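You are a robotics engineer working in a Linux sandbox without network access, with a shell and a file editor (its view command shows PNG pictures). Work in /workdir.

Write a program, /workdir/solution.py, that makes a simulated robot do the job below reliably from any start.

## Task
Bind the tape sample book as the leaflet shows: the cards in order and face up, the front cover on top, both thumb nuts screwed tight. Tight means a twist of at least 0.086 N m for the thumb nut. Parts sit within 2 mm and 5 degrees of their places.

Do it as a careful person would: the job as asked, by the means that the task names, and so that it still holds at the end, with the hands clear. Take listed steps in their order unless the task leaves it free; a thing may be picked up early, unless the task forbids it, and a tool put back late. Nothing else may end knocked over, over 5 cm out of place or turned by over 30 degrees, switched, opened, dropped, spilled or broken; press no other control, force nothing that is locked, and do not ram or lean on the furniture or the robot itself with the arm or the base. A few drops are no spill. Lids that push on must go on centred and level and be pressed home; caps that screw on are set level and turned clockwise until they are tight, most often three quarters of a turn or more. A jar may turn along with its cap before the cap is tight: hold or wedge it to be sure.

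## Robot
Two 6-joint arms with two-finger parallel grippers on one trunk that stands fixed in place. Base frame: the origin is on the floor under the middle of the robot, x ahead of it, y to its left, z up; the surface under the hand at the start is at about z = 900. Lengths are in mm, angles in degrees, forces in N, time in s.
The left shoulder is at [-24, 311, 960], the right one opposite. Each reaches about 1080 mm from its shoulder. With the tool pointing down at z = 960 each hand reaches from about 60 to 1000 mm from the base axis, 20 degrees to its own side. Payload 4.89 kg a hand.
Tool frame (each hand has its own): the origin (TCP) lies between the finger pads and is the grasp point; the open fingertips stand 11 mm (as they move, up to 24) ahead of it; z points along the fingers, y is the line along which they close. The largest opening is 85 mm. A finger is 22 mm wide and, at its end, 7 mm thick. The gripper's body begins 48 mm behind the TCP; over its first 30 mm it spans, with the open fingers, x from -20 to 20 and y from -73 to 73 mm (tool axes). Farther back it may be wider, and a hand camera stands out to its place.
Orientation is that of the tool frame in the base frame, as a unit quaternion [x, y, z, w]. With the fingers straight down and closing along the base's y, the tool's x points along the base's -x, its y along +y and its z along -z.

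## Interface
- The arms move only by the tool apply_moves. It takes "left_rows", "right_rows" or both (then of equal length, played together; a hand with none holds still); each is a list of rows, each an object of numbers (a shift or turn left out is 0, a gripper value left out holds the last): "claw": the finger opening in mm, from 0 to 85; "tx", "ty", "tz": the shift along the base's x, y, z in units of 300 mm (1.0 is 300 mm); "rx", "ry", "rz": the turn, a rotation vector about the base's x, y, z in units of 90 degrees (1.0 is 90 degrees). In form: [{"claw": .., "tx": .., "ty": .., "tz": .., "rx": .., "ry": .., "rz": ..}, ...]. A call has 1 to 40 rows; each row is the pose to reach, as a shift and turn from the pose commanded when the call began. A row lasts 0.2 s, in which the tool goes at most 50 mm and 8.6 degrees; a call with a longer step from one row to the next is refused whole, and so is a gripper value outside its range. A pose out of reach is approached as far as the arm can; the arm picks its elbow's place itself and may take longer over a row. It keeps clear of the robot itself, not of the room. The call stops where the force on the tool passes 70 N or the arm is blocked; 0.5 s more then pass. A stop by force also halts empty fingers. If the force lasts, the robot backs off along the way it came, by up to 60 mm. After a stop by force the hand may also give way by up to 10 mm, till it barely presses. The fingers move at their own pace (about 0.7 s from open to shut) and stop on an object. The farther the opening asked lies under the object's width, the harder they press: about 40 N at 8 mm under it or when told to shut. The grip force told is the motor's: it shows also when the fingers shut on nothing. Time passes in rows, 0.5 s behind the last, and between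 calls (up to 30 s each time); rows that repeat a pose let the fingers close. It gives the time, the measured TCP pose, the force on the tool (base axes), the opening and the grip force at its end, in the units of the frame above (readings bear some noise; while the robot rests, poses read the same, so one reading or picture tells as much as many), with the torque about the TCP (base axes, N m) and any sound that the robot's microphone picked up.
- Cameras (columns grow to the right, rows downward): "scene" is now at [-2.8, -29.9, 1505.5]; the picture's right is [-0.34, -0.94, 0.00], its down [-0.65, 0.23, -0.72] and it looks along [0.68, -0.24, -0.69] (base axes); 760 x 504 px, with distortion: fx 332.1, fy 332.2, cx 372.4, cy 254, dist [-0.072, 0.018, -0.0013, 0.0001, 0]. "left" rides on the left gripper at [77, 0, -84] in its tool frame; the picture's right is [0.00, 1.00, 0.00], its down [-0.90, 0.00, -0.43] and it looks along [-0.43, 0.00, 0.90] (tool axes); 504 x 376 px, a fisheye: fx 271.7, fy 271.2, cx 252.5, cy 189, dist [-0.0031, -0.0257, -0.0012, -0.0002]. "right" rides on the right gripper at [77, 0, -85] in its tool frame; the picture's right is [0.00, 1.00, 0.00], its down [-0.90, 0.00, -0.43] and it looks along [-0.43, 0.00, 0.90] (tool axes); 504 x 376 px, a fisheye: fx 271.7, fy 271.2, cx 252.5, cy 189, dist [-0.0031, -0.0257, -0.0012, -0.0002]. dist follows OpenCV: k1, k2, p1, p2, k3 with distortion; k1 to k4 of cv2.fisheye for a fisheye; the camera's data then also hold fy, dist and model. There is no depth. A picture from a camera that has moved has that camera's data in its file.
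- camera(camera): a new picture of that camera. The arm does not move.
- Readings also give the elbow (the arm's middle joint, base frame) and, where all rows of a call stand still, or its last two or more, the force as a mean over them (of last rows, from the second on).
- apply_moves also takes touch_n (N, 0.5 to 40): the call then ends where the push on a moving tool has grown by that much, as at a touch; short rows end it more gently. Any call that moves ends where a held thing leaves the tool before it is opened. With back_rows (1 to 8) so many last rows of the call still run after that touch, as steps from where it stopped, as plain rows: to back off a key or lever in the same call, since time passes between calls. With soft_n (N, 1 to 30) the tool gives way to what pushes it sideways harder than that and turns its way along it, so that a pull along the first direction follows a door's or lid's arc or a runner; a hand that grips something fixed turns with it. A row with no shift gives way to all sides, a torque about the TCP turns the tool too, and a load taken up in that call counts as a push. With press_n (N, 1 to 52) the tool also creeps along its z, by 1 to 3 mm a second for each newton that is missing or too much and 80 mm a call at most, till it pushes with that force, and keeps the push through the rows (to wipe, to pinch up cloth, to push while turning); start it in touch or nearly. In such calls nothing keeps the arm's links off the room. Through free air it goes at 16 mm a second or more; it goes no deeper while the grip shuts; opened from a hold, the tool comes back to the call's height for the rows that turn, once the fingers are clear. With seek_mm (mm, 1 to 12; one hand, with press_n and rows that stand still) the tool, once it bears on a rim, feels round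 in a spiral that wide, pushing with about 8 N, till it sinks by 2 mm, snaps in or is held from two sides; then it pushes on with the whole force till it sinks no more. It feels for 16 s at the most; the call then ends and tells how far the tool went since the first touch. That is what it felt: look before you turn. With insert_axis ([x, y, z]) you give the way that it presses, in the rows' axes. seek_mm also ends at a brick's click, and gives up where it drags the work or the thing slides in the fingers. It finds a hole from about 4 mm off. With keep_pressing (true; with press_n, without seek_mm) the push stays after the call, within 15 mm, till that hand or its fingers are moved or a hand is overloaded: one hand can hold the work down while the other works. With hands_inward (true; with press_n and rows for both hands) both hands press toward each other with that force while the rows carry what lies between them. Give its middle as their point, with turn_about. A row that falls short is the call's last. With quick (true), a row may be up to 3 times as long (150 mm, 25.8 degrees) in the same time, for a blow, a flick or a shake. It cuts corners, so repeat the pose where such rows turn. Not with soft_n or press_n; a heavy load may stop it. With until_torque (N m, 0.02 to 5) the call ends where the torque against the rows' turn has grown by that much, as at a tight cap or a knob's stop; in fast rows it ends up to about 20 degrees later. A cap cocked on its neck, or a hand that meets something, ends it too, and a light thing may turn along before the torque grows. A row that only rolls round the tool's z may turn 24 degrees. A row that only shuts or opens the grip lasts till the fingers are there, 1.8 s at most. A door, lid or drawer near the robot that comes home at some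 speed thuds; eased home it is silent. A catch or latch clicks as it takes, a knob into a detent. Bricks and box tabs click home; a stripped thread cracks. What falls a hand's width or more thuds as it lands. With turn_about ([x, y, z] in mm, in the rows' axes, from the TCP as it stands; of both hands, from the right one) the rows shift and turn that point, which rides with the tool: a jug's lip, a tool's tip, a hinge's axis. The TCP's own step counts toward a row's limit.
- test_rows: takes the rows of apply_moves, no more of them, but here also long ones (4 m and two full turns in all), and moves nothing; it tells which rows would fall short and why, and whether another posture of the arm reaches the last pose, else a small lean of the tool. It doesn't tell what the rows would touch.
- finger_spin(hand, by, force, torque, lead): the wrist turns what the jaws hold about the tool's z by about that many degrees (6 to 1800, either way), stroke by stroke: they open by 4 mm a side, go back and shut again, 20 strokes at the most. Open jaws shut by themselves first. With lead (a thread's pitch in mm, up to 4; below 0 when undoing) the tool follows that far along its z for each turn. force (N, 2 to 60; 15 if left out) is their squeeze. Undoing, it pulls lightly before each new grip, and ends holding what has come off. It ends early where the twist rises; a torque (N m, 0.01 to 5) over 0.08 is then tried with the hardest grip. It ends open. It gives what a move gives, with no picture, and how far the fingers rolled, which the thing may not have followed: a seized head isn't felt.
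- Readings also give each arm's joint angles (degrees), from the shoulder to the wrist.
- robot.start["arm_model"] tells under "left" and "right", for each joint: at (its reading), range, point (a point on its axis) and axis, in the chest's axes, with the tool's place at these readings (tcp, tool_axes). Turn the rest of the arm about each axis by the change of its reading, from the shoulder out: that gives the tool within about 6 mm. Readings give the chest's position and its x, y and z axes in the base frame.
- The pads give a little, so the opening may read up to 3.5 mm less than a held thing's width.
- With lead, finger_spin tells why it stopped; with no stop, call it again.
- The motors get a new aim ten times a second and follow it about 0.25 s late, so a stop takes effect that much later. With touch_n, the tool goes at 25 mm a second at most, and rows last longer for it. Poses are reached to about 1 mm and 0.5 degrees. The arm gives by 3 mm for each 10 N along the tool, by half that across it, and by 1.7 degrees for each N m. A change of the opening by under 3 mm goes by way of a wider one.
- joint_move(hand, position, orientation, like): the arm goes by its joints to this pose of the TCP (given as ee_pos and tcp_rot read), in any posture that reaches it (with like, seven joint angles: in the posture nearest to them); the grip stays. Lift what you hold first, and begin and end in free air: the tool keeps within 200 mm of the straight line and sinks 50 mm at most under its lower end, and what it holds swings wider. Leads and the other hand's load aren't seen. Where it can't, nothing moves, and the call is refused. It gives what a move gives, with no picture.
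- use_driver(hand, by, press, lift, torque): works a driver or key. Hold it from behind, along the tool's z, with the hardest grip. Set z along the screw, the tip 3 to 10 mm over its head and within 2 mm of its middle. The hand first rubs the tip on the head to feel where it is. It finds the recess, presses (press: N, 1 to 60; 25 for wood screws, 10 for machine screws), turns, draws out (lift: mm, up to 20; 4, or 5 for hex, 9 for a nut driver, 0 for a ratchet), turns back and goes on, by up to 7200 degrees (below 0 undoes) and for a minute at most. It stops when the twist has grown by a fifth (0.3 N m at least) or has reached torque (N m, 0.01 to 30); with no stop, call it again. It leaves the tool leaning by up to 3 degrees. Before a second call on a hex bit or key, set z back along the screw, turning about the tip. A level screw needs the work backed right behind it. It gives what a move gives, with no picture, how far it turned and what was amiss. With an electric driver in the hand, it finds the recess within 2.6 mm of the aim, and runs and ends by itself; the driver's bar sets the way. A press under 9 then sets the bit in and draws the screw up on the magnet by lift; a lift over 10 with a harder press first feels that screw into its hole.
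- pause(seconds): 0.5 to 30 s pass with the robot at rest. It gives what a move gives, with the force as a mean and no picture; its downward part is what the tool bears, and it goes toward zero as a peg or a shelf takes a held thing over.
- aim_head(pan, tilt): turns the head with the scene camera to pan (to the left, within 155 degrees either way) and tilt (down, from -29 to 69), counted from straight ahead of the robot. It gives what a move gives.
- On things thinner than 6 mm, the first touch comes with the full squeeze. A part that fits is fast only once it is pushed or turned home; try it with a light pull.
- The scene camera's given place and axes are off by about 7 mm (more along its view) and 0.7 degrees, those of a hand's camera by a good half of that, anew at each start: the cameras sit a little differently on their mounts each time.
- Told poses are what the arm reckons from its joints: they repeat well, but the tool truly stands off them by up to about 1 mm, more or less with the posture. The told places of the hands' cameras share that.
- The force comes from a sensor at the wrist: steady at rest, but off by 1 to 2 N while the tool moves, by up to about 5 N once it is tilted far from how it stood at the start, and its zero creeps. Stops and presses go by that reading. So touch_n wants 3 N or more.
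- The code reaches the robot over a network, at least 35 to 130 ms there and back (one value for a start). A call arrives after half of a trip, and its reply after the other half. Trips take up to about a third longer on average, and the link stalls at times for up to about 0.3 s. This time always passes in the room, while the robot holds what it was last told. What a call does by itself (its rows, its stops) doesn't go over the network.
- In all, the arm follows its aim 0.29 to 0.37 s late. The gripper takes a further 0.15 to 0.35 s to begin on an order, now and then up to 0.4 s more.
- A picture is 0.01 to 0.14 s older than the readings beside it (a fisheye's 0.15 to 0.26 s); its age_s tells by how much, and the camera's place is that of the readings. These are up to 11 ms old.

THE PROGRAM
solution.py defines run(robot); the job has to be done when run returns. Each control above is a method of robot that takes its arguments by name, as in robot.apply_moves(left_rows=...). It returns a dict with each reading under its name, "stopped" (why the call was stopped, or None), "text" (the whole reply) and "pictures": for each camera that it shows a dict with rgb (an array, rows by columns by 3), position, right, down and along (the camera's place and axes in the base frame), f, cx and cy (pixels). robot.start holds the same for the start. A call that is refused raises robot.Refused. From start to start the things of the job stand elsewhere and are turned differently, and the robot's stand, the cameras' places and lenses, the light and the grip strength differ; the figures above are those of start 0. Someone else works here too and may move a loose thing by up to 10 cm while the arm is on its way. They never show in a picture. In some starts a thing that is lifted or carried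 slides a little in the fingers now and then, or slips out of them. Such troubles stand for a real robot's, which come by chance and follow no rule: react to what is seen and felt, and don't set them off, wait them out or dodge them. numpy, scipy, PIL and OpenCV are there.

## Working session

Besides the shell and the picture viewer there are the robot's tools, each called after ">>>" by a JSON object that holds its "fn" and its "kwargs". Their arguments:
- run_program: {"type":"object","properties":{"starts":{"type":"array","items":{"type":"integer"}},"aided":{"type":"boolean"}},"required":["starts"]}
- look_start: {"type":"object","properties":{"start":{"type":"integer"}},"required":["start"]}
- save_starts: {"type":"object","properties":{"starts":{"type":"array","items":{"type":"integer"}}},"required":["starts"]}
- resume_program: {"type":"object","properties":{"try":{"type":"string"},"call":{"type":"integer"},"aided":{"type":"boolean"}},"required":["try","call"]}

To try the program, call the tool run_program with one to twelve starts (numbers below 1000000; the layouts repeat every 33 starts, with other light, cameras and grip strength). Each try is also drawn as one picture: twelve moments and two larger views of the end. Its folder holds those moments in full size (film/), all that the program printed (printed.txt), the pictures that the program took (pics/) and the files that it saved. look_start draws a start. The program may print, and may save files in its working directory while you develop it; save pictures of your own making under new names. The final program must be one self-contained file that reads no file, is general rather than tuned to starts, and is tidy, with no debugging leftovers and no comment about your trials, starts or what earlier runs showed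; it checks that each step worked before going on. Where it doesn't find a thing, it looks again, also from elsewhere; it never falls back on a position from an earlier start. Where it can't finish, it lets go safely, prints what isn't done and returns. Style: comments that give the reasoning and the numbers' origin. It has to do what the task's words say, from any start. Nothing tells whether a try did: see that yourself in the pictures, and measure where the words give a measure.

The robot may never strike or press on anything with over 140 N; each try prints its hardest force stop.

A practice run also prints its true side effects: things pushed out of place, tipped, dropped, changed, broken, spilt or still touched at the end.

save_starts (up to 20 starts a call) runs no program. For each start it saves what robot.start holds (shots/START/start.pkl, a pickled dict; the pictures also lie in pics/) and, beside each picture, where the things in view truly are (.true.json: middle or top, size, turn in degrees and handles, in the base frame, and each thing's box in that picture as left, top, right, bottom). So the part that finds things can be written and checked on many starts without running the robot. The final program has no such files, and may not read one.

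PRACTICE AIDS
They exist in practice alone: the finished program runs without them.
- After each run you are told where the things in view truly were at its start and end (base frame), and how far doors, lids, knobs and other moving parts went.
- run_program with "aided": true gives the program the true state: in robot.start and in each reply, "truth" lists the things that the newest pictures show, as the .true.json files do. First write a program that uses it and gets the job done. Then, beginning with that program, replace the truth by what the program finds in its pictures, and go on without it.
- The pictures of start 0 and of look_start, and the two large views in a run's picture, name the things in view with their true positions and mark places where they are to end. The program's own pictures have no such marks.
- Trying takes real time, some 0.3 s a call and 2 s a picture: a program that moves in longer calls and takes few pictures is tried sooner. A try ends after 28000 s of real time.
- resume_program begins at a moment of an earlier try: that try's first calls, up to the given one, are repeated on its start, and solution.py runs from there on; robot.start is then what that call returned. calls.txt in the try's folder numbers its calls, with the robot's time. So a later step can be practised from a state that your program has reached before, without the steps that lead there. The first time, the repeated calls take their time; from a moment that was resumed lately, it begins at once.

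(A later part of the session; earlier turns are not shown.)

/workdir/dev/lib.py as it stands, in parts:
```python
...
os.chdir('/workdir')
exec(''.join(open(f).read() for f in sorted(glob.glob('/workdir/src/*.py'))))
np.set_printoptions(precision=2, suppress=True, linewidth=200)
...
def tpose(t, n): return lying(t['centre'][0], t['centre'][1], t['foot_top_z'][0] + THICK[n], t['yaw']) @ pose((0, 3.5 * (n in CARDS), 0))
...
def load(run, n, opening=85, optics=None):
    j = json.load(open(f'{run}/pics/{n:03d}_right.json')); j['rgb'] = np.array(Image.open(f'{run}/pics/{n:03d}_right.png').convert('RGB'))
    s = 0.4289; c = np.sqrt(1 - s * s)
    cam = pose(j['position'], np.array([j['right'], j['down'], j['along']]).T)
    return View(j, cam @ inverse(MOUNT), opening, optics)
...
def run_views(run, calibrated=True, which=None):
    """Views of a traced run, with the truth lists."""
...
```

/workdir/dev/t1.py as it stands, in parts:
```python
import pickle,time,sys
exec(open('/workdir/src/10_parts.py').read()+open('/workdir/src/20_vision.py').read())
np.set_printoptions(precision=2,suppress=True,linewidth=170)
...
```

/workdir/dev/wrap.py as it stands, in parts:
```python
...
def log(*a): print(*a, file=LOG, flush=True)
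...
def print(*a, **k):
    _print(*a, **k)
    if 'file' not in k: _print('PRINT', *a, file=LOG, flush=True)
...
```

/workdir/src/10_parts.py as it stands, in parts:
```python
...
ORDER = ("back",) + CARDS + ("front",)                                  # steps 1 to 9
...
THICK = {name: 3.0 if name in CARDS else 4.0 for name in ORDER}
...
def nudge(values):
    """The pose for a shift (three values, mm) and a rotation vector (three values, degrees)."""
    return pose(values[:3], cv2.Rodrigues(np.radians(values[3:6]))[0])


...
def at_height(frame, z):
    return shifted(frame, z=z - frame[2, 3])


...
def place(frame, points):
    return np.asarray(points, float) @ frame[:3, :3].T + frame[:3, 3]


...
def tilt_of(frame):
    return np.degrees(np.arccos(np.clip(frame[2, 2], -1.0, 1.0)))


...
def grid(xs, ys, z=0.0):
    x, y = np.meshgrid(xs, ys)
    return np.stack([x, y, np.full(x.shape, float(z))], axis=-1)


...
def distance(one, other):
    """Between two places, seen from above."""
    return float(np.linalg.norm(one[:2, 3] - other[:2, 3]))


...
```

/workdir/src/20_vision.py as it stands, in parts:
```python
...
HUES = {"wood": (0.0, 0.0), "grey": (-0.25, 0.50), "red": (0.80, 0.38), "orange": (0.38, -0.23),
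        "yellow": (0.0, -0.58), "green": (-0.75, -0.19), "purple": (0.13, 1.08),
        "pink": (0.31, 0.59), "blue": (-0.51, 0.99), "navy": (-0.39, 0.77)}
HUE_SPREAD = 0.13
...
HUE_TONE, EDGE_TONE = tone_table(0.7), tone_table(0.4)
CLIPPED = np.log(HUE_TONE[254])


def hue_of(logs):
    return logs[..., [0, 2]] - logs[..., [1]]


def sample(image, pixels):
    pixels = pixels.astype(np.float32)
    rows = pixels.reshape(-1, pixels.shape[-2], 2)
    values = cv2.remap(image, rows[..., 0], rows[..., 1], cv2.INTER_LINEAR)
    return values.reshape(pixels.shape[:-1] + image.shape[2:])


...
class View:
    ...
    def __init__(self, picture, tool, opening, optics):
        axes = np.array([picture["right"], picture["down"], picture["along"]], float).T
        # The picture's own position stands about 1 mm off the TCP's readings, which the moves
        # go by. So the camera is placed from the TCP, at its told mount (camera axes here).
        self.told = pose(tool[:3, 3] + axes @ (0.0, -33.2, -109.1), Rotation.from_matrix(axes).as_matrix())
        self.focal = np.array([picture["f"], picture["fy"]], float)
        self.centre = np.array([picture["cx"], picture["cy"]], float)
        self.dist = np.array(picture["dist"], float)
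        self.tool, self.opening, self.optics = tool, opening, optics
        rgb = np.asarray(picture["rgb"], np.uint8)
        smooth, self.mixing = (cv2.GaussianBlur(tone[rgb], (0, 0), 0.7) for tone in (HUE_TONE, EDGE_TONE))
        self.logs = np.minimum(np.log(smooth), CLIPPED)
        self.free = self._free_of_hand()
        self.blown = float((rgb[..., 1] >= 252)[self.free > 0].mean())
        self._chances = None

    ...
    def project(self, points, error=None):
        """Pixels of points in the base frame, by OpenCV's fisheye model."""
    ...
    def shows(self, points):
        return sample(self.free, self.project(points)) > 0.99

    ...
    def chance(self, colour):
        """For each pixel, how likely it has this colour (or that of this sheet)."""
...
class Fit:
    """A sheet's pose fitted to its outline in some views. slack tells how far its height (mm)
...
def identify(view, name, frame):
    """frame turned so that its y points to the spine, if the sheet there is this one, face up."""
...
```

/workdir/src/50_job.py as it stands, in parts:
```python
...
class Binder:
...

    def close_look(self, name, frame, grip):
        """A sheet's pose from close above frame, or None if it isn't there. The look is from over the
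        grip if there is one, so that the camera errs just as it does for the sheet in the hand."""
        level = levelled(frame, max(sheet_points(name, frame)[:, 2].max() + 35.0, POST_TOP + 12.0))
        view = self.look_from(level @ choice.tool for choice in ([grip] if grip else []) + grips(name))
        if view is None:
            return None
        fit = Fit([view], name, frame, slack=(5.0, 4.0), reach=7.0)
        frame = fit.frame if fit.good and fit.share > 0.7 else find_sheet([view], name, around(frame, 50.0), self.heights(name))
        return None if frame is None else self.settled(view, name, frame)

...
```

View /tmp/o.png

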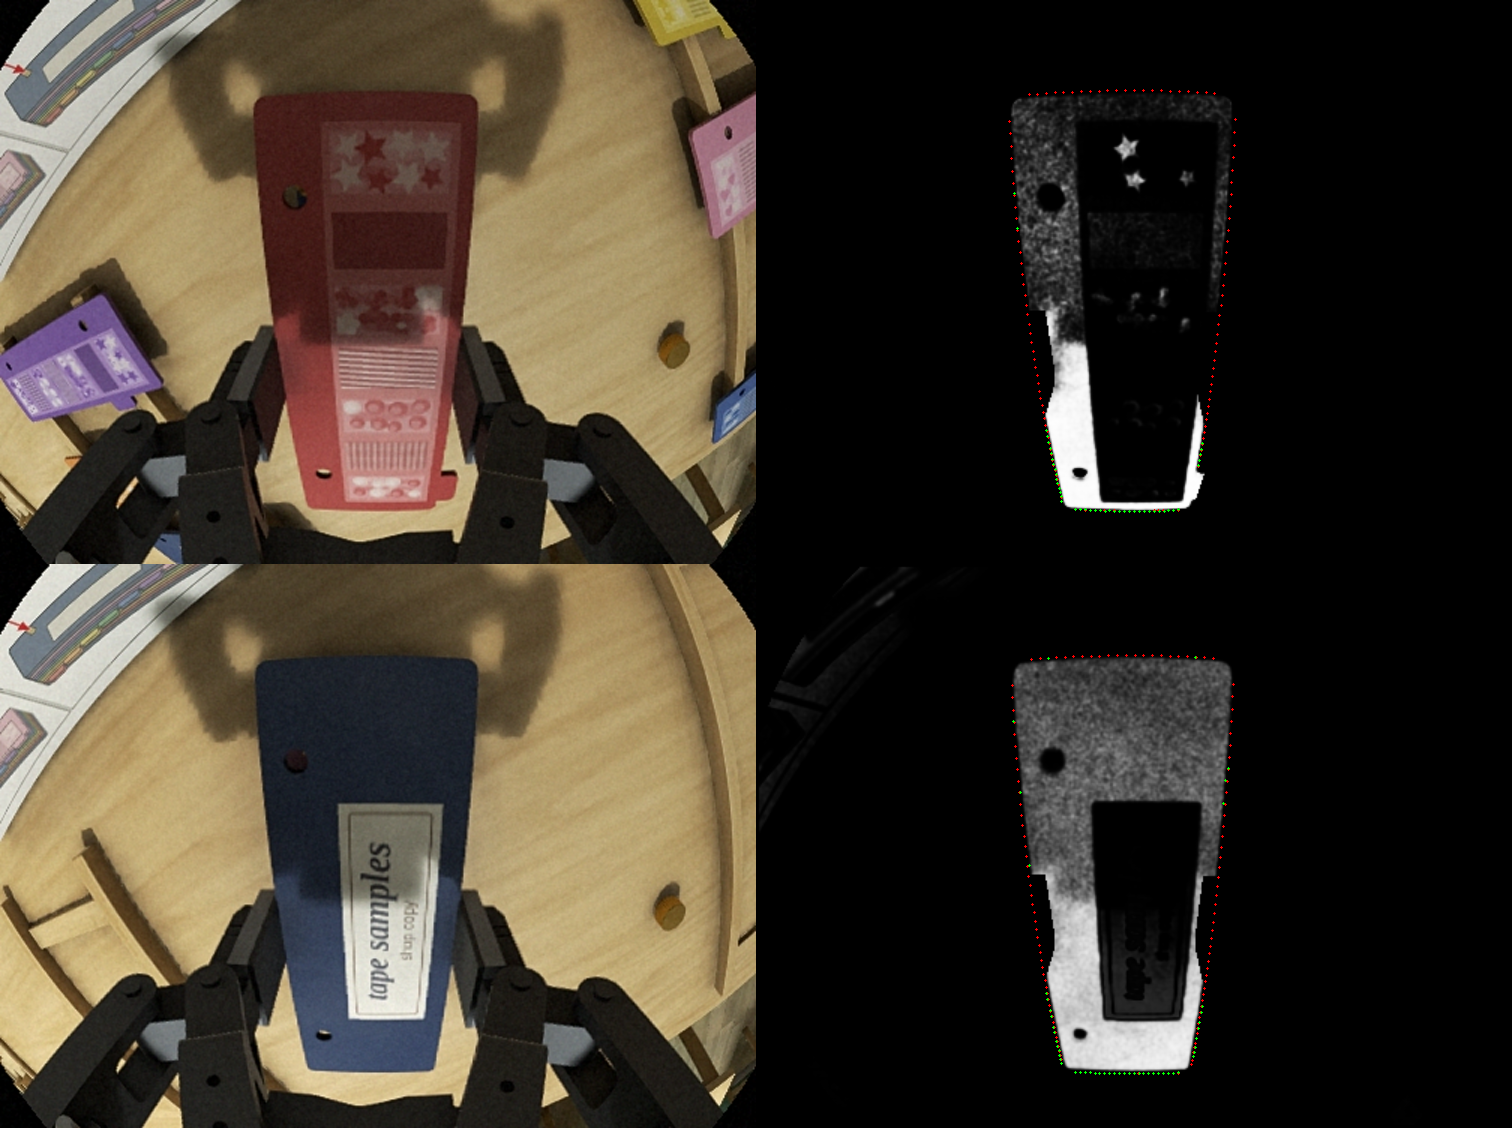

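```bash
cd /workdir; cat > /tmp/h2.py <<'E'
exec(open('/workdir/dev/lib.py').read())
import collections
R=[os.path.basename(r) for r in sorted(glob.glob('runs/026_*'))]
data={}
for run in R:
    L,o=run_views(run); meta=pickle.load(open(f'runs/{run}/views.pkl','rb')); order=iter(ORDER[1:]); seen=set()
    steps=[l for l in open(f'runs/{run}/log.txt') if l.startswith('STEP bind') or ' camera ' in l]
    name=None
    for l in steps:
        if l.startswith('STEP'): name=l.split()[2]; continue
        if name and 'look_at_held' in l and name not in seen:
            i=int(l.split()[-1]); v=L[i]; t=[t for t in v.truth if t['name'].startswith(name)]
            if not t or t[0]['tilt']>2: continue
            t=t[0]; seen.add(name); f=at_height(tpose(t,name),t['centre'][2]+THICK[name]/2)
            P=place(f,grid(np.r_[-70:-57:1.,-42:42:1.,57:70:1.],np.arange(17,23.,1)))
            px=v.project(P); ok=v.shows(P)
            lg=sample(v.logs,px)[ok]; rgb=sample(v.rgb,px)[ok]; ch=sample(v.chance(name),px)[ok]
            data[run,name]=(lg,rgb,ch,o.wood)
pickle.dump(data,open('/tmp/held.pkl','wb'))
for name in ORDER[1:]:
    print(name, HUES.get(name,HUES['navy']))
    for run in R:
        if (run,name) not in data: continue
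        lg,rgb,ch,w=data[run,name]; b=lg.sum(1); lo=b<np.percentile(b,25); hi=b>np.percentile(b,80)
        if ch[lo].mean()<0.75 or run.endswith('start1'): print('  ',run,'dark',rgb[lo].mean(0).round(),(hue_of(lg[lo]).mean(0)-w),'%.2f'%ch[lo].mean(),'| lit',rgb[hi].mean(0).round(),(hue_of(lg[hi]).mean(0)-w),'%.2f'%ch[hi].mean())
E
python3 /tmp/h2.py
```

```text
red (0.8, 0.38)
   026_start1 dark [104.  42.  35.] [0.48 0.35] 0.45 | lit [239. 110.  99.] [0.83 0.36] 1.00
   026_start12 dark [76. 30. 24.] [0.44 0.4 ] 0.17 | lit [184.  83.  73.] [0.66 0.39] 0.99
   026_start23 dark [65. 26. 21.] [0.45 0.35] 0.23 | lit [168.  78.  73.] [0.65 0.37] 0.98
   026_start24 dark [107.  43.  35.] [0.55 0.36] 0.74 | lit [233. 114.  99.] [0.78 0.35] 1.00
   026_start25 dark [125.  55.  48.] [0.42 0.4 ] 0.21 | lit [254. 120. 107.] [0.86 0.39] 1.00
   026_start29 dark [87. 37. 30.] [0.37 0.41] 0.02 | lit [249. 114. 101.] [0.87 0.4 ] 1.00
   026_start3 dark [93. 39. 32.] [0.44 0.37] 0.25 | lit [243. 123. 111.] [0.77 0.38] 1.00
   026_start30 dark [102.  47.  41.] [0.51 0.37] 0.52 | lit [233. 113. 105.] [0.86 0.4 ] 1.00
   026_start32 dark [105.  42.  37.] [0.44 0.4 ] 0.27 | lit [210.  93.  85.] [0.69 0.4 ] 0.99
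   026_start5 dark [103.  43.  36.] [0.51 0.4 ] 0.49 | lit [194.  88.  76.] [0.69 0.38] 0.99
   026_start7 dark [95. 39. 33.] [0.49 0.34] 0.53 | lit [223. 105.  94.] [0.78 0.33] 1.00
   026_start8 dark [96. 39. 32.] [0.32 0.39] 0.01 | lit [228.  95.  82.] [0.75 0.38] 1.00
orange (0.38, -0.23)
   026_start1 dark [118.  65.  30.] [ 0.26 -0.09] 0.76 | lit [246. 168.  89.] [ 0.41 -0.25] 1.00
   026_start12 dark [93. 52. 23.] [ 0.25 -0.02] 0.51 | lit [210. 138.  71.] [ 0.35 -0.18] 0.99
   026_start25 dark [142.  84.  43.] [ 0.2  -0.06] 0.44 | lit [255. 192.  99.] [ 0.25 -0.3 ] 0.96
   026_start29 dark [114.  66.  32.] [ 0.18 -0.02] 0.24 | lit [255. 215. 114.] [ 0.08 -0.34] 0.85
   026_start3 dark [115.  66.  31.] [ 0.26 -0.06] 0.65 | lit [255. 196. 114.] [ 0.29 -0.21] 0.98
   026_start32 dark [130.  74.  37.] [ 0.25 -0.05] 0.50 | lit [255. 170.  90.] [ 0.45 -0.24] 1.00
   026_start8 dark [110.  61.  29.] [ 0.12 -0.02] 0.11 | lit [251. 150.  75.] [ 0.49 -0.22] 1.00
yellow (0.0, -0.58)
   026_start1 dark [120.  94.  32.] [-0.06 -0.4 ] 0.88 | lit [253. 224.  99.] [ 0.01 -0.63] 1.00
   026_start12 dark [82. 66. 22.] [-0.07 -0.22] 0.13 | lit [192. 164.  61.] [-0.01 -0.55] 0.99
   026_start25 dark [133. 109.  40.] [-0.14 -0.36] 0.72 | lit [255. 242.  95.] [-0.21 -0.81] 1.00
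   026_start29 dark [86. 69. 22.] [-0.13 -0.24] 0.20 | lit [255. 255. 125.] [-0.34 -0.66] 1.00
   026_start3 dark [103.  82.  27.] [-0.06 -0.33] 0.69 | lit [236. 216. 111.] [-0.09 -0.42] 0.98
   026_start32 dark [112.  87.  31.] [-0.09 -0.33] 0.66 | lit [252. 220.  90.] [ 0.   -0.66] 1.00
   026_start8 dark [119.  92.  32.] [-0.16 -0.33] 0.68 | lit [255. 213.  80.] [-0.   -0.69] 1.00
green (-0.75, -0.19)
   026_start1 dark [46. 65. 35.] [-0.59 -0.  ] 1.00 | lit [114. 162.  95.] [-0.73 -0.14] 1.00
blue (-0.51, 0.99)
   026_start1 dark [43. 52. 74.] [-0.46  0.77] 0.97 | lit [108. 133. 192.] [-0.54  0.96] 1.00
purple (0.13, 1.08)
   026_start1 dark [62. 42. 67.] [-0.01  0.83] 0.75 | lit [156. 110. 175.] [0.1  1.03] 1.00
   026_start12 dark [50. 34. 54.] [0.   0.83] 0.72 | lit [129.  93. 148.] [0.09 1.01] 1.00
   026_start23 dark [50. 36. 59.] [0.04 0.8 ] 0.63 | lit [132. 102. 168.] [0.08 1.02] 1.00
   026_start25 dark [86. 63. 98.] [-0.08  0.91] 0.65 | lit [193. 141. 228.] [0.07 1.25] 1.00
   026_start29 dark [64. 45. 69.] [-0.06  0.86] 0.62 | lit [199. 142. 230.] [0.13 1.27] 1.00
   026_start3 dark [65. 45. 68.] [0.   0.82] 0.71 | lit [187. 137. 207.] [0.12 1.08] 1.00
   026_start7 dark [61. 42. 67.] [0.02 0.81] 0.66 | lit [162. 115. 184.] [0.15 1.02] 1.00
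   026_start8 dark [77. 53. 78.] [-0.11  0.85] 0.36 | lit [181. 126. 197.] [0.03 1.11] 1.00
pink (0.31, 0.59)
   026_start1 dark [126.  78.  81.] [0.19 0.51] 0.99 | lit [254. 194. 206.] [0.29 0.57] 0.99
   026_start8 dark [127.  78.  79.] [0.07 0.53] 0.68 | lit [255. 191. 202.] [0.19 0.61] 1.00
front (-0.39, 0.77)
   026_start1 dark [31. 34. 42.] [-0.36  0.62] 0.55 | lit [ 83.  91. 117.] [-0.4   0.72] 0.89
   026_start12 dark [29. 33. 41.] [-0.33  0.64] 0.56 | lit [ 79.  88. 110.] [-0.37  0.73] 0.88
   026_start23 dark [24. 29. 38.] [-0.3  0.6] 0.34 | lit [ 70.  83. 109.] [-0.36  0.71] 0.82
   026_start24 dark [35. 38. 46.] [-0.31  0.64] 0.48 | lit [ 93. 101. 125.] [-0.34  0.72] 0.83
   026_start29 dark [36. 38. 46.] [-0.39  0.65] 0.67 | lit [104. 119. 153.] [-0.48  0.82] 0.99
   026_start3 dark [38. 40. 48.] [-0.31  0.62] 0.44 | lit [105. 117. 151.] [-0.4   0.78] 0.96
   026_start30 dark [36. 42. 52.] [-0.3   0.63] 0.43 | lit [ 83. 102. 139.] [-0.39  0.81] 0.97
   026_start32 dark [43. 47. 60.] [-0.39  0.67] 0.71 | lit [ 87.  95. 123.] [-0.43  0.76] 0.96
   026_start7 dark [34. 38. 47.] [-0.31  0.6 ] 0.35 | lit [ 95. 106. 135.] [-0.36  0.71] 0.83
```

```bash
cd /workdir; cat > /tmp/h3.py <<'E'
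exec(open('/workdir/dev/lib.py').read())
data=pickle.load(open('/tmp/held.pkl','rb'))
bins=[30,50,70,90,110,130,160,190,220,250]
print(bins)
for name in ORDER[1:]:
    rows=[[] for _ in bins]
    for (run,n),(lg,rgb,ch,w) in data.items():
        if n!=name: continue
        nom=w+HUES.get(name,HUES['navy']); s=hue_of(lg)@nom/(nom@nom); m=rgb.max(1)
        for k,(a,b) in enumerate(zip(bins,bins[1:])):
            sel=(m>=a)&(m<b)
            if sel.sum()>25: rows[k].append(np.median(s[sel]))
    print('%7s'%name,*['%.2f±%.2f'%(np.mean(r),np.std(r)) if r else '    -    ' for r in rows[:-1]])
# per-channel curve fit
def tone(v,k,o):
    v=v/255.; l=np.where(v<0.04045,v/12.92,((v+0.055)/1.055)**2.4); return np.log(np.maximum(l/(1-k*l)+o,1e-4))/2.2
pairs=[]
for (run,n),(lg,rgb,ch,w) in data.items():
    b=lg.sum(1); lo=b<np.percentile(b,25); hi=b>np.percentile(b,80); a,c=np.median(rgb[lo],0),np.median(rgb[hi],0)
    if c.max()<248 and c.max()>1.5*a.max(): pairs.append((n,a,c))
for k in (0,0.2,0.4,0.55,0.7):
    print(k,*['o%.3f:%.3f'%(o,np.sqrt(np.mean([(hue_of(tone(a,k,o))-hue_of(tone(c,k,o)))**2 for n,a,c in pairs]))) for o in (0.004,0.002,0,-0.002,-0.004,-0.006)])
E
python3 /tmp/h3.py
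```

```text
[30, 50, 70, 90, 110, 130, 160, 190, 220, 250]
    red     -     0.60±0.04 0.62±0.04 0.71±0.04 0.74±0.05 0.80±0.04 0.86±0.04 0.93±0.04 1.01±0.04
 orange     -         -     0.70±0.06 0.73±0.05 0.81±0.05 0.82±0.05 0.90±0.04 0.96±0.04 1.03±0.03
 yellow     -         -     0.68±0.01 0.74±0.03 0.80±0.04 0.85±0.03 0.93±0.03 0.99±0.04 1.04±0.06
  green     -     0.64±0.03 0.70±0.03 0.75±0.03 0.80±0.02 0.89±0.03 0.97±0.04 1.03±0.06 1.17±0.00
   blue     -     0.54±0.03 0.63±0.04 0.70±0.04 0.79±0.03 0.86±0.03 0.97±0.07 1.08±0.11 1.27±0.18
 purple 0.52±0.00 0.59±0.04 0.64±0.03 0.69±0.05 0.78±0.04 0.86±0.05 0.94±0.05 1.04±0.07 1.17±0.04
   pink     -         -     0.69±0.02 0.69±0.06 0.77±0.07 0.83±0.06 0.85±0.06 0.92±0.03 0.99±0.08
  front 0.47±0.06 0.59±0.08 0.75±0.07 0.86±0.07 0.90±0.07 1.04±0.16     -         -         -    
0 o0.004:0.082 o0.002:0.076 o0.000:0.073 o-0.002:0.078 o-0.004:0.096 o-0.006:0.135
0.2 o0.004:0.094 o0.002:0.085 o0.000:0.078 o-0.002:0.077 o-0.004:0.088 o-0.006:0.123
0.4 o0.004:0.114 o0.002:0.103 o0.000:0.093 o-0.002:0.085 o-0.004:0.088 o-0.006:0.116
0.55 o0.004:0.137 o0.002:0.125 o0.000:0.112 o-0.002:0.101 o-0.004:0.097 o-0.006:0.117
0.7 o0.004:0.168 o0.002:0.156 o0.000:0.142 o-0.002:0.129 o-0.004:0.120 o-0.006:0.129
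```

```bash
cd /workdir; cp -r src /tmp/src_v26; cat /tmp/e2e.py; cat > /tmp/reg.py <<'E'
import sys
exec(open('/workdir/dev/lib.py').read().replace("/workdir/src/*.py", sys.argv[1]+"/*.py"))
R=[os.path.basename(r) for r in sorted(glob.glob('runs/026_*'))]
rng=np.random.default_rng(0); out={}
for run in R:
    L,o=run_views(run); name=None; seen=set()
    for l in open(f'runs/{run}/log.txt'):
        if l.startswith('STEP'): name=l.split()[2] if 'bind' in l else None; continue
        if name and ' camera ' in l and ('look_at_held' in l or 'close_look' in l):
            i=int(l.split()[-1]); meta=pickle.load(open(f'runs/{run}/views.pkl','rb'))[i] if 0 else None
            v=L[i]; t=[t for t in v.truth if t['name'].startswith(name)]
            if not t or t[0]['tilt']>1: continue
            t=t[0]; f=at_height(tpose(t,name),t['centre'][2]+THICK[name]/2)
            if distance(f,v.tool)>45: continue
            kind='held' if 'held' in l else 'rest' if abs(f[2,3]-914-THICK[name])<0.6 and name!='blue' else 'book'
            if (name,kind) in seen: continue
            seen.add((name,kind))
            g=f@nudge(np.r_[rng.normal(0,1.5,2),0,0,0,rng.normal(0,1)])
            fit=Fit([v],name,g,slack=(3,3),reach=7.0)
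            out[run,name,kind]=(fit.share,fit.good,*(fit.frame-f)[:3,3],tilt_of(fit.frame), identify(v,name,fit.frame) is not None)
pickle.dump(out,open(sys.argv[2],'wb'))
for kind in ('held','rest','book'):
  for name in ORDER[1:]:
    a=np.array([v for k,v in out.items() if k[1:]==(name,kind)],float)
    if len(a): print(kind,'%7s'%name,len(a),'share mean %.2f min %.2f good %d'%(a[:,0].mean(),a[:,0].min(),a[:,1].sum()),'dz %.2f±%.2f tilt %.2f max %.2f ident %d'%(a[:,4].mean(),a[:,4].std(),a[:,5].mean(),a[:,5].max(),a[:,6].sum()))
E
python3 - <<'E'
p='/workdir/src/20_vision.py'; s=open(p).read()
s=s.replace('''        self.logs = np.minimum(np.log(smooth), CLIPPED)
''','''        # Dark colours come out paler: hues are in full at a pixel value of 205, and 0.53 of that at 40.
        logs = np.minimum(np.log(smooth), CLIPPED)
        top = logs.max(axis=2, keepdims=True)
        self.logs = (top + (logs - top) / np.interp(top, np.log(HUE_TONE), DEPTH_OF_HUE)).astype(np.float32)
''')
s=s.replace('''CLIPPED = np.log(HUE_TONE[254])
''','''CLIPPED = np.log(HUE_TONE[254])
DEPTH_OF_HUE = np.interp(np.arange(256), (40, 205), (0.53, 1.0))
''')
s=s.replace('"navy": (-0.39, 0.77)','"navy": (-0.40, 0.81)')
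open(p,'w').write(s)
E
(python3 /tmp/reg.py /tmp/src_v26 /tmp/r0.pkl > /tmp/r0.txt &  python3 /tmp/reg.py /workdir/src /tmp/r1.pkl > /tmp/r1.txt; wait); paste -d'\n' /tmp/r0.txt /tmp/r1.txt
```

```text
exec(open('/workdir/dev/lib.py').read())
import sys,time
for r in RUNS[int(sys.argv[1])::2]:
    L,o=run_views(r,calibrated=False); o.error=np.zeros(10); V=L[:4]; t0=time.time()
    S,nuts,T=truth_of(V)
    out=[]; sheets={}
    for n in ORDER:
        hs=[904.0] if n=='back' else [RAIL_TOP+THICK[n],TABLE_Z+THICK[n]]
        f=find_sheet(V,n,WORK_AREA,hs)
        if f is None: out.append(n+':None'); continue
        sheets[n]=f
        if n in S:
            g=hole_gap(f,S[n]); dz=f[2,3]-S[n][2,3]
            out.append('%s %.0f/%.0f'%(n[:2],g,dz)+('!!' if g>9 or abs(dz)>7 else ''))
    leaf=find_leaflet(V,WORK_AREA)
    print(r[4:],'%.0fs'%(time.time()-t0),*out,'leaf',leaf and np.round(leaf),T['sample']['centre'][:2] if 'sample' in T else None,flush=True)
held     red 12 share mean 0.92 min 0.45 good 11 dz -0.15±0.57 tilt 0.29 max 0.56 ident 11
held     red 12 share mean 1.02 min 0.99 good 12 dz -0.15±0.58 tilt 0.27 max 0.46 ident 12
held  orange 12 share mean 0.98 min 0.92 good 12 dz -0.18±0.57 tilt 0.39 max 1.19 ident 12
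held  orange 12 share mean 0.93 min 0.75 good 12 dz -0.14±0.59 tilt 0.38 max 1.23 ident 12
held  yellow 12 share mean 1.01 min 0.97 good 12 dz -0.35±0.49 tilt 0.49 max 1.10 ident 12
held  yellow 12 share mean 1.00 min 0.97 good 12 dz -0.34±0.49 tilt 0.50 max 1.06 ident 12
held   green 12 share mean 0.98 min 0.85 good 12 dz 0.02±0.57 tilt 0.44 max 1.45 ident 12
held   green 12 share mean 0.99 min 0.86 good 12 dz 0.04±0.60 tilt 0.45 max 1.46 ident 12
held    blue 12 share mean 0.99 min 0.91 good 12 dz 0.05±0.61 tilt 0.39 max 1.32 ident 12
held    blue 12 share mean 1.00 min 0.93 good 12 dz 0.05±0.63 tilt 0.40 max 1.33 ident 11
held  purple 12 share mean 0.99 min 0.89 good 12 dz -0.15±0.55 tilt 0.48 max 1.09 ident 12
held  purple 12 share mean 0.99 min 0.88 good 12 dz -0.12±0.61 tilt 0.48 max 1.08 ident 12
held    pink 12 share mean 0.97 min 0.75 good 12 dz -0.14±0.74 tilt 0.51 max 1.65 ident 12
held    pink 12 share mean 0.96 min 0.76 good 12 dz -0.19±0.74 tilt 0.50 max 1.63 ident 12
held   front 12 share mean 0.91 min 0.51 good 11 dz 0.05±0.64 tilt 0.81 max 1.78 ident 12
held   front 12 share mean 0.95 min 0.85 good 12 dz 0.03±0.66 tilt 0.75 max 1.66 ident 12
rest     red 12 share mean 0.94 min 0.70 good 12 dz 0.02±0.49 tilt 0.39 max 0.95 ident 12
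rest     red 12 share mean 1.00 min 1.00 good 12 dz 0.05±0.47 tilt 0.38 max 0.94 ident 12
rest  orange 12 share mean 1.00 min 0.98 good 12 dz 0.16±0.42 tilt 0.22 max 0.46 ident 12
rest  orange 12 share mean 0.96 min 0.83 good 12 dz 0.16±0.41 tilt 0.19 max 0.42 ident 12
rest  yellow 12 share mean 1.00 min 1.00 good 12 dz 0.01±0.56 tilt 0.34 max 1.32 ident 12
rest  yellow 12 share mean 1.00 min 1.00 good 12 dz 0.01±0.56 tilt 0.34 max 1.27 ident 12
rest   green 12 share mean 1.00 min 1.00 good 12 dz 0.28±0.49 tilt 0.37 max 0.77 ident 12
rest   green 12 share mean 1.00 min 0.98 good 12 dz 0.29±0.48 tilt 0.37 max 0.79 ident 12
rest  purple 12 share mean 0.99 min 0.95 good 12 dz 0.38±0.54 tilt 0.25 max 0.63 ident 12
rest  purple 12 share mean 0.99 min 0.96 good 12 dz 0.38±0.54 tilt 0.27 max 0.70 ident 12
rest    pink 12 share mean 1.00 min 0.99 good 12 dz 0.22±0.47 tilt 0.31 max 1.03 ident 12
rest    pink 12 share mean 1.00 min 0.99 good 12 dz 0.22±0.47 tilt 0.32 max 1.06 ident 12
rest   front 12 share mean 0.95 min 0.91 good 12 dz 0.09±0.58 tilt 0.39 max 0.89 ident 12
rest   front 12 share mean 0.95 min 0.93 good 12 dz 0.10±0.57 tilt 0.39 max 0.89 ident 12
book     red 12 share mean 0.91 min 0.78 good 12 dz 0.09±0.46 tilt 0.43 max 0.97 ident 12
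book     red 12 share mean 0.98 min 0.97 good 12 dz 0.10±0.45 tilt 0.38 max 0.96 ident 12
book  orange 12 share mean 0.99 min 0.98 good 12 dz 0.14±0.39 tilt 0.32 max 0.59 ident 12
book  orange 12 share mean 0.98 min 0.97 good 12 dz 0.14±0.39 tilt 0.30 max 0.56 ident 12
book  yellow 12 share mean 0.99 min 0.98 good 12 dz 0.03±0.52 tilt 0.41 max 1.38 ident 12
book  yellow 12 share mean 0.99 min 0.98 good 12 dz 0.03±0.52 tilt 0.44 max 1.41 ident 12
book   green 12 share mean 0.98 min 0.95 good 12 dz 0.33±0.49 tilt 0.68 max 1.91 ident 12
book   green 12 share mean 0.98 min 0.96 good 12 dz 0.34±0.49 tilt 0.66 max 1.87 ident 12
book    blue 12 share mean 1.00 min 0.99 good 12 dz 0.29±0.41 tilt 0.32 max 0.88 ident 12
book    blue 12 share mean 1.00 min 0.99 good 12 dz 0.30±0.42 tilt 0.34 max 1.16 ident 12
book  purple 12 share mean 0.99 min 0.92 good 12 dz 0.09±0.56 tilt 0.53 max 1.16 ident 12
book  purple 12 share mean 0.99 min 0.94 good 12 dz 0.10±0.58 tilt 0.49 max 0.98 ident 12
book    pink 12 share mean 0.99 min 0.90 good 12 dz -0.10±0.53 tilt 0.37 max 1.52 ident 12
book    pink 12 share mean 0.99 min 0.89 good 12 dz -0.09±0.53 tilt 0.37 max 1.58 ident 12
book   front 12 share mean 0.89 min 0.76 good 12 dz 0.53±0.51 tilt 0.87 max 3.75 ident 12
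book   front 12 share mean 0.91 min 0.75 good 12 dz 0.53±0.50 tilt 0.86 max 3.42 ident 12
```

```bash
cd /workdir; ls; ls src dev; wc -l src/*; cat dev/build.sh; cat src/10_parts.py
```

```text
dev
lay.py
pics
runs
shots
solution.py
src
src_proto
start0
dev:
base.py
build.sh
c1.py
c2.py
cam.py
col.py
col2.py
col3.py
exp1.py
exp2.py
exp3.py
exp4.py
exp5.py
exp6.py
exp7.py
exp8.py
exp9.py
head.py
l1.py
lib.py
looks.py
mkresume.sh
n1.py
n2.py
n3.py
n4.py
nutdrop.py
plan.py
st.py
st2.py
st3.py
t1.py
t2.py
wrap.py

src:
10_parts.py
20_vision.py
30_arm.py
40_plan.py
50_job.py
  120 src/10_parts.py
  512 src/20_vision.py
  242 src/30_arm.py
  206 src/40_plan.py
  610 src/50_job.py
 1690 total
#!/bin/bash
# build.sh        -> final program;  build.sh dev [extra files] -> with tracing
cd /workdir
if [ "$1" = dev ]; then shift; cat src/*.py dev/wrap.py "$@" > solution.py; else cat src/*.py > solution.py; fi
python3 -c "import ast;ast.parse(open('solution.py').read())" && wc -l solution.py
import copy
import functools
import itertools

import cv2
import numpy as np
from scipy.optimize import least_squares
from scipy.spatial.transform import Rotation

# --------------------------------------------------------------------------
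# The parts. Sizes (mm) are measured in rectified pictures of the hand camera.
# A sheet (card or cover) has its frame in the middle of its top face: x along
# it, y towards the spine (the edge with the holes), z up.
# --------------------------------------------------------------------------
CARDS = ("red", "orange", "yellow", "green", "blue", "purple", "pink")  # leaflet, steps 2 to 8
ORDER = ("back",) + CARDS + ("front",)                                  # steps 1 to 9
HALF_LENGTH, HALF_WIDTH = 75.0, 26.0
THICK = {name: 3.0 if name in CARDS else 4.0 for name in ORDER}
TAB_X = {name: 19.5 * (i - 3) for i, name in enumerate(CARDS)}          # index tabs on the fore-edge
TAB_HALF, TAB_OUT = 8.0, 7.0
POSTS = np.array([[-50.0, 17.0, 0.0], [50.0, 17.0, 0.0]])               # the holes lie there too
TABLE_Z = 900.0
POST_TOP = TABLE_Z + 37.0
RAIL_TOP = TABLE_Z + 14.0
NUT_RADIUS, NUT_HEIGHT = 8.6, 12.0
COLLAR_RADIUS, COLLAR_HEIGHT = 5.5, 4.0                                 # the nut's knurled head sits on a collar
NUT_PITCH = 0.8                                                         # of an M5 thread, as on a 5 mm post
# Height of each sheet's top face in the finished book.
LEVEL = dict(zip(ORDER, TABLE_Z + np.cumsum([THICK[name] for name in ORDER])))


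# --------------------------------------------------------------------------
# Poses are 4 x 4 matrices in the base frame.
# --------------------------------------------------------------------------
def pose(position=(0.0, 0.0, 0.0), axes=np.eye(3)):
    matrix = np.eye(4)
    matrix[:3, :3], matrix[:3, 3] = axes, position
    return matrix


def turn(axis, degrees):
    return cv2.Rodrigues(np.radians(degrees) * np.eye(3)["xyz".index(axis)])[0]


def rotvec(axes):
    return Rotation.from_matrix(axes).as_rotvec(degrees=True)


def nudge(values):
    """The pose for a shift (three values, mm) and a rotation vector (three values, degrees)."""
    return pose(values[:3], cv2.Rodrigues(np.radians(values[3:6]))[0])


def shifted(frame, x=0.0, y=0.0, z=0.0):
    return pose((x, y, z)) @ frame


def at_height(frame, z):
    return shifted(frame, z=z - frame[2, 3])


def lying(x, y, z, yaw):
    return pose((x, y, z), turn("z", yaw))


def place(frame, points):
    return np.asarray(points, float) @ frame[:3, :3].T + frame[:3, 3]


def inverse(frame):
    return np.linalg.inv(frame)


def bearing(vector):
    return np.degrees(np.arctan2(vector[1], vector[0]))


def yaw_of(frame):
    return bearing(frame[:, 0])


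def tilt_of(frame):
    return np.degrees(np.arccos(np.clip(frame[2, 2], -1.0, 1.0)))


def levelled(frame, z):
    return lying(frame[0, 3], frame[1, 3], z, yaw_of(frame))


def wrap(degrees):
    return (degrees + 180.0) % 360.0 - 180.0


def grid(xs, ys, z=0.0):
    x, y = np.meshgrid(xs, ys)
    return np.stack([x, y, np.full(x.shape, float(z))], axis=-1)


def around(frame, reach):
    """The window (x from, x to, y from, y to) round a place."""
    x, y = frame[:2, 3]
    return x - reach, x + reach, y - reach, y + reach


def hole_gap(one, other):
    """How far the worse pair of holes of two sheets lies apart, seen from above."""
    return np.linalg.norm((place(one, POSTS) - place(other, POSTS))[:, :2], axis=1).max()


def distance(one, other):
    """Between two places, seen from above."""
    return float(np.linalg.norm(one[:2, 3] - other[:2, 3]))


def finger_reach(opening):
    """How far the fingertips stand ahead of the TCP. They swing on 57 mm links, from
    11 mm when open to 24 mm when shut."""
    return -32.5 + np.sqrt(57.0 ** 2 - (opening / 2.0 - 5.5) ** 2)
```

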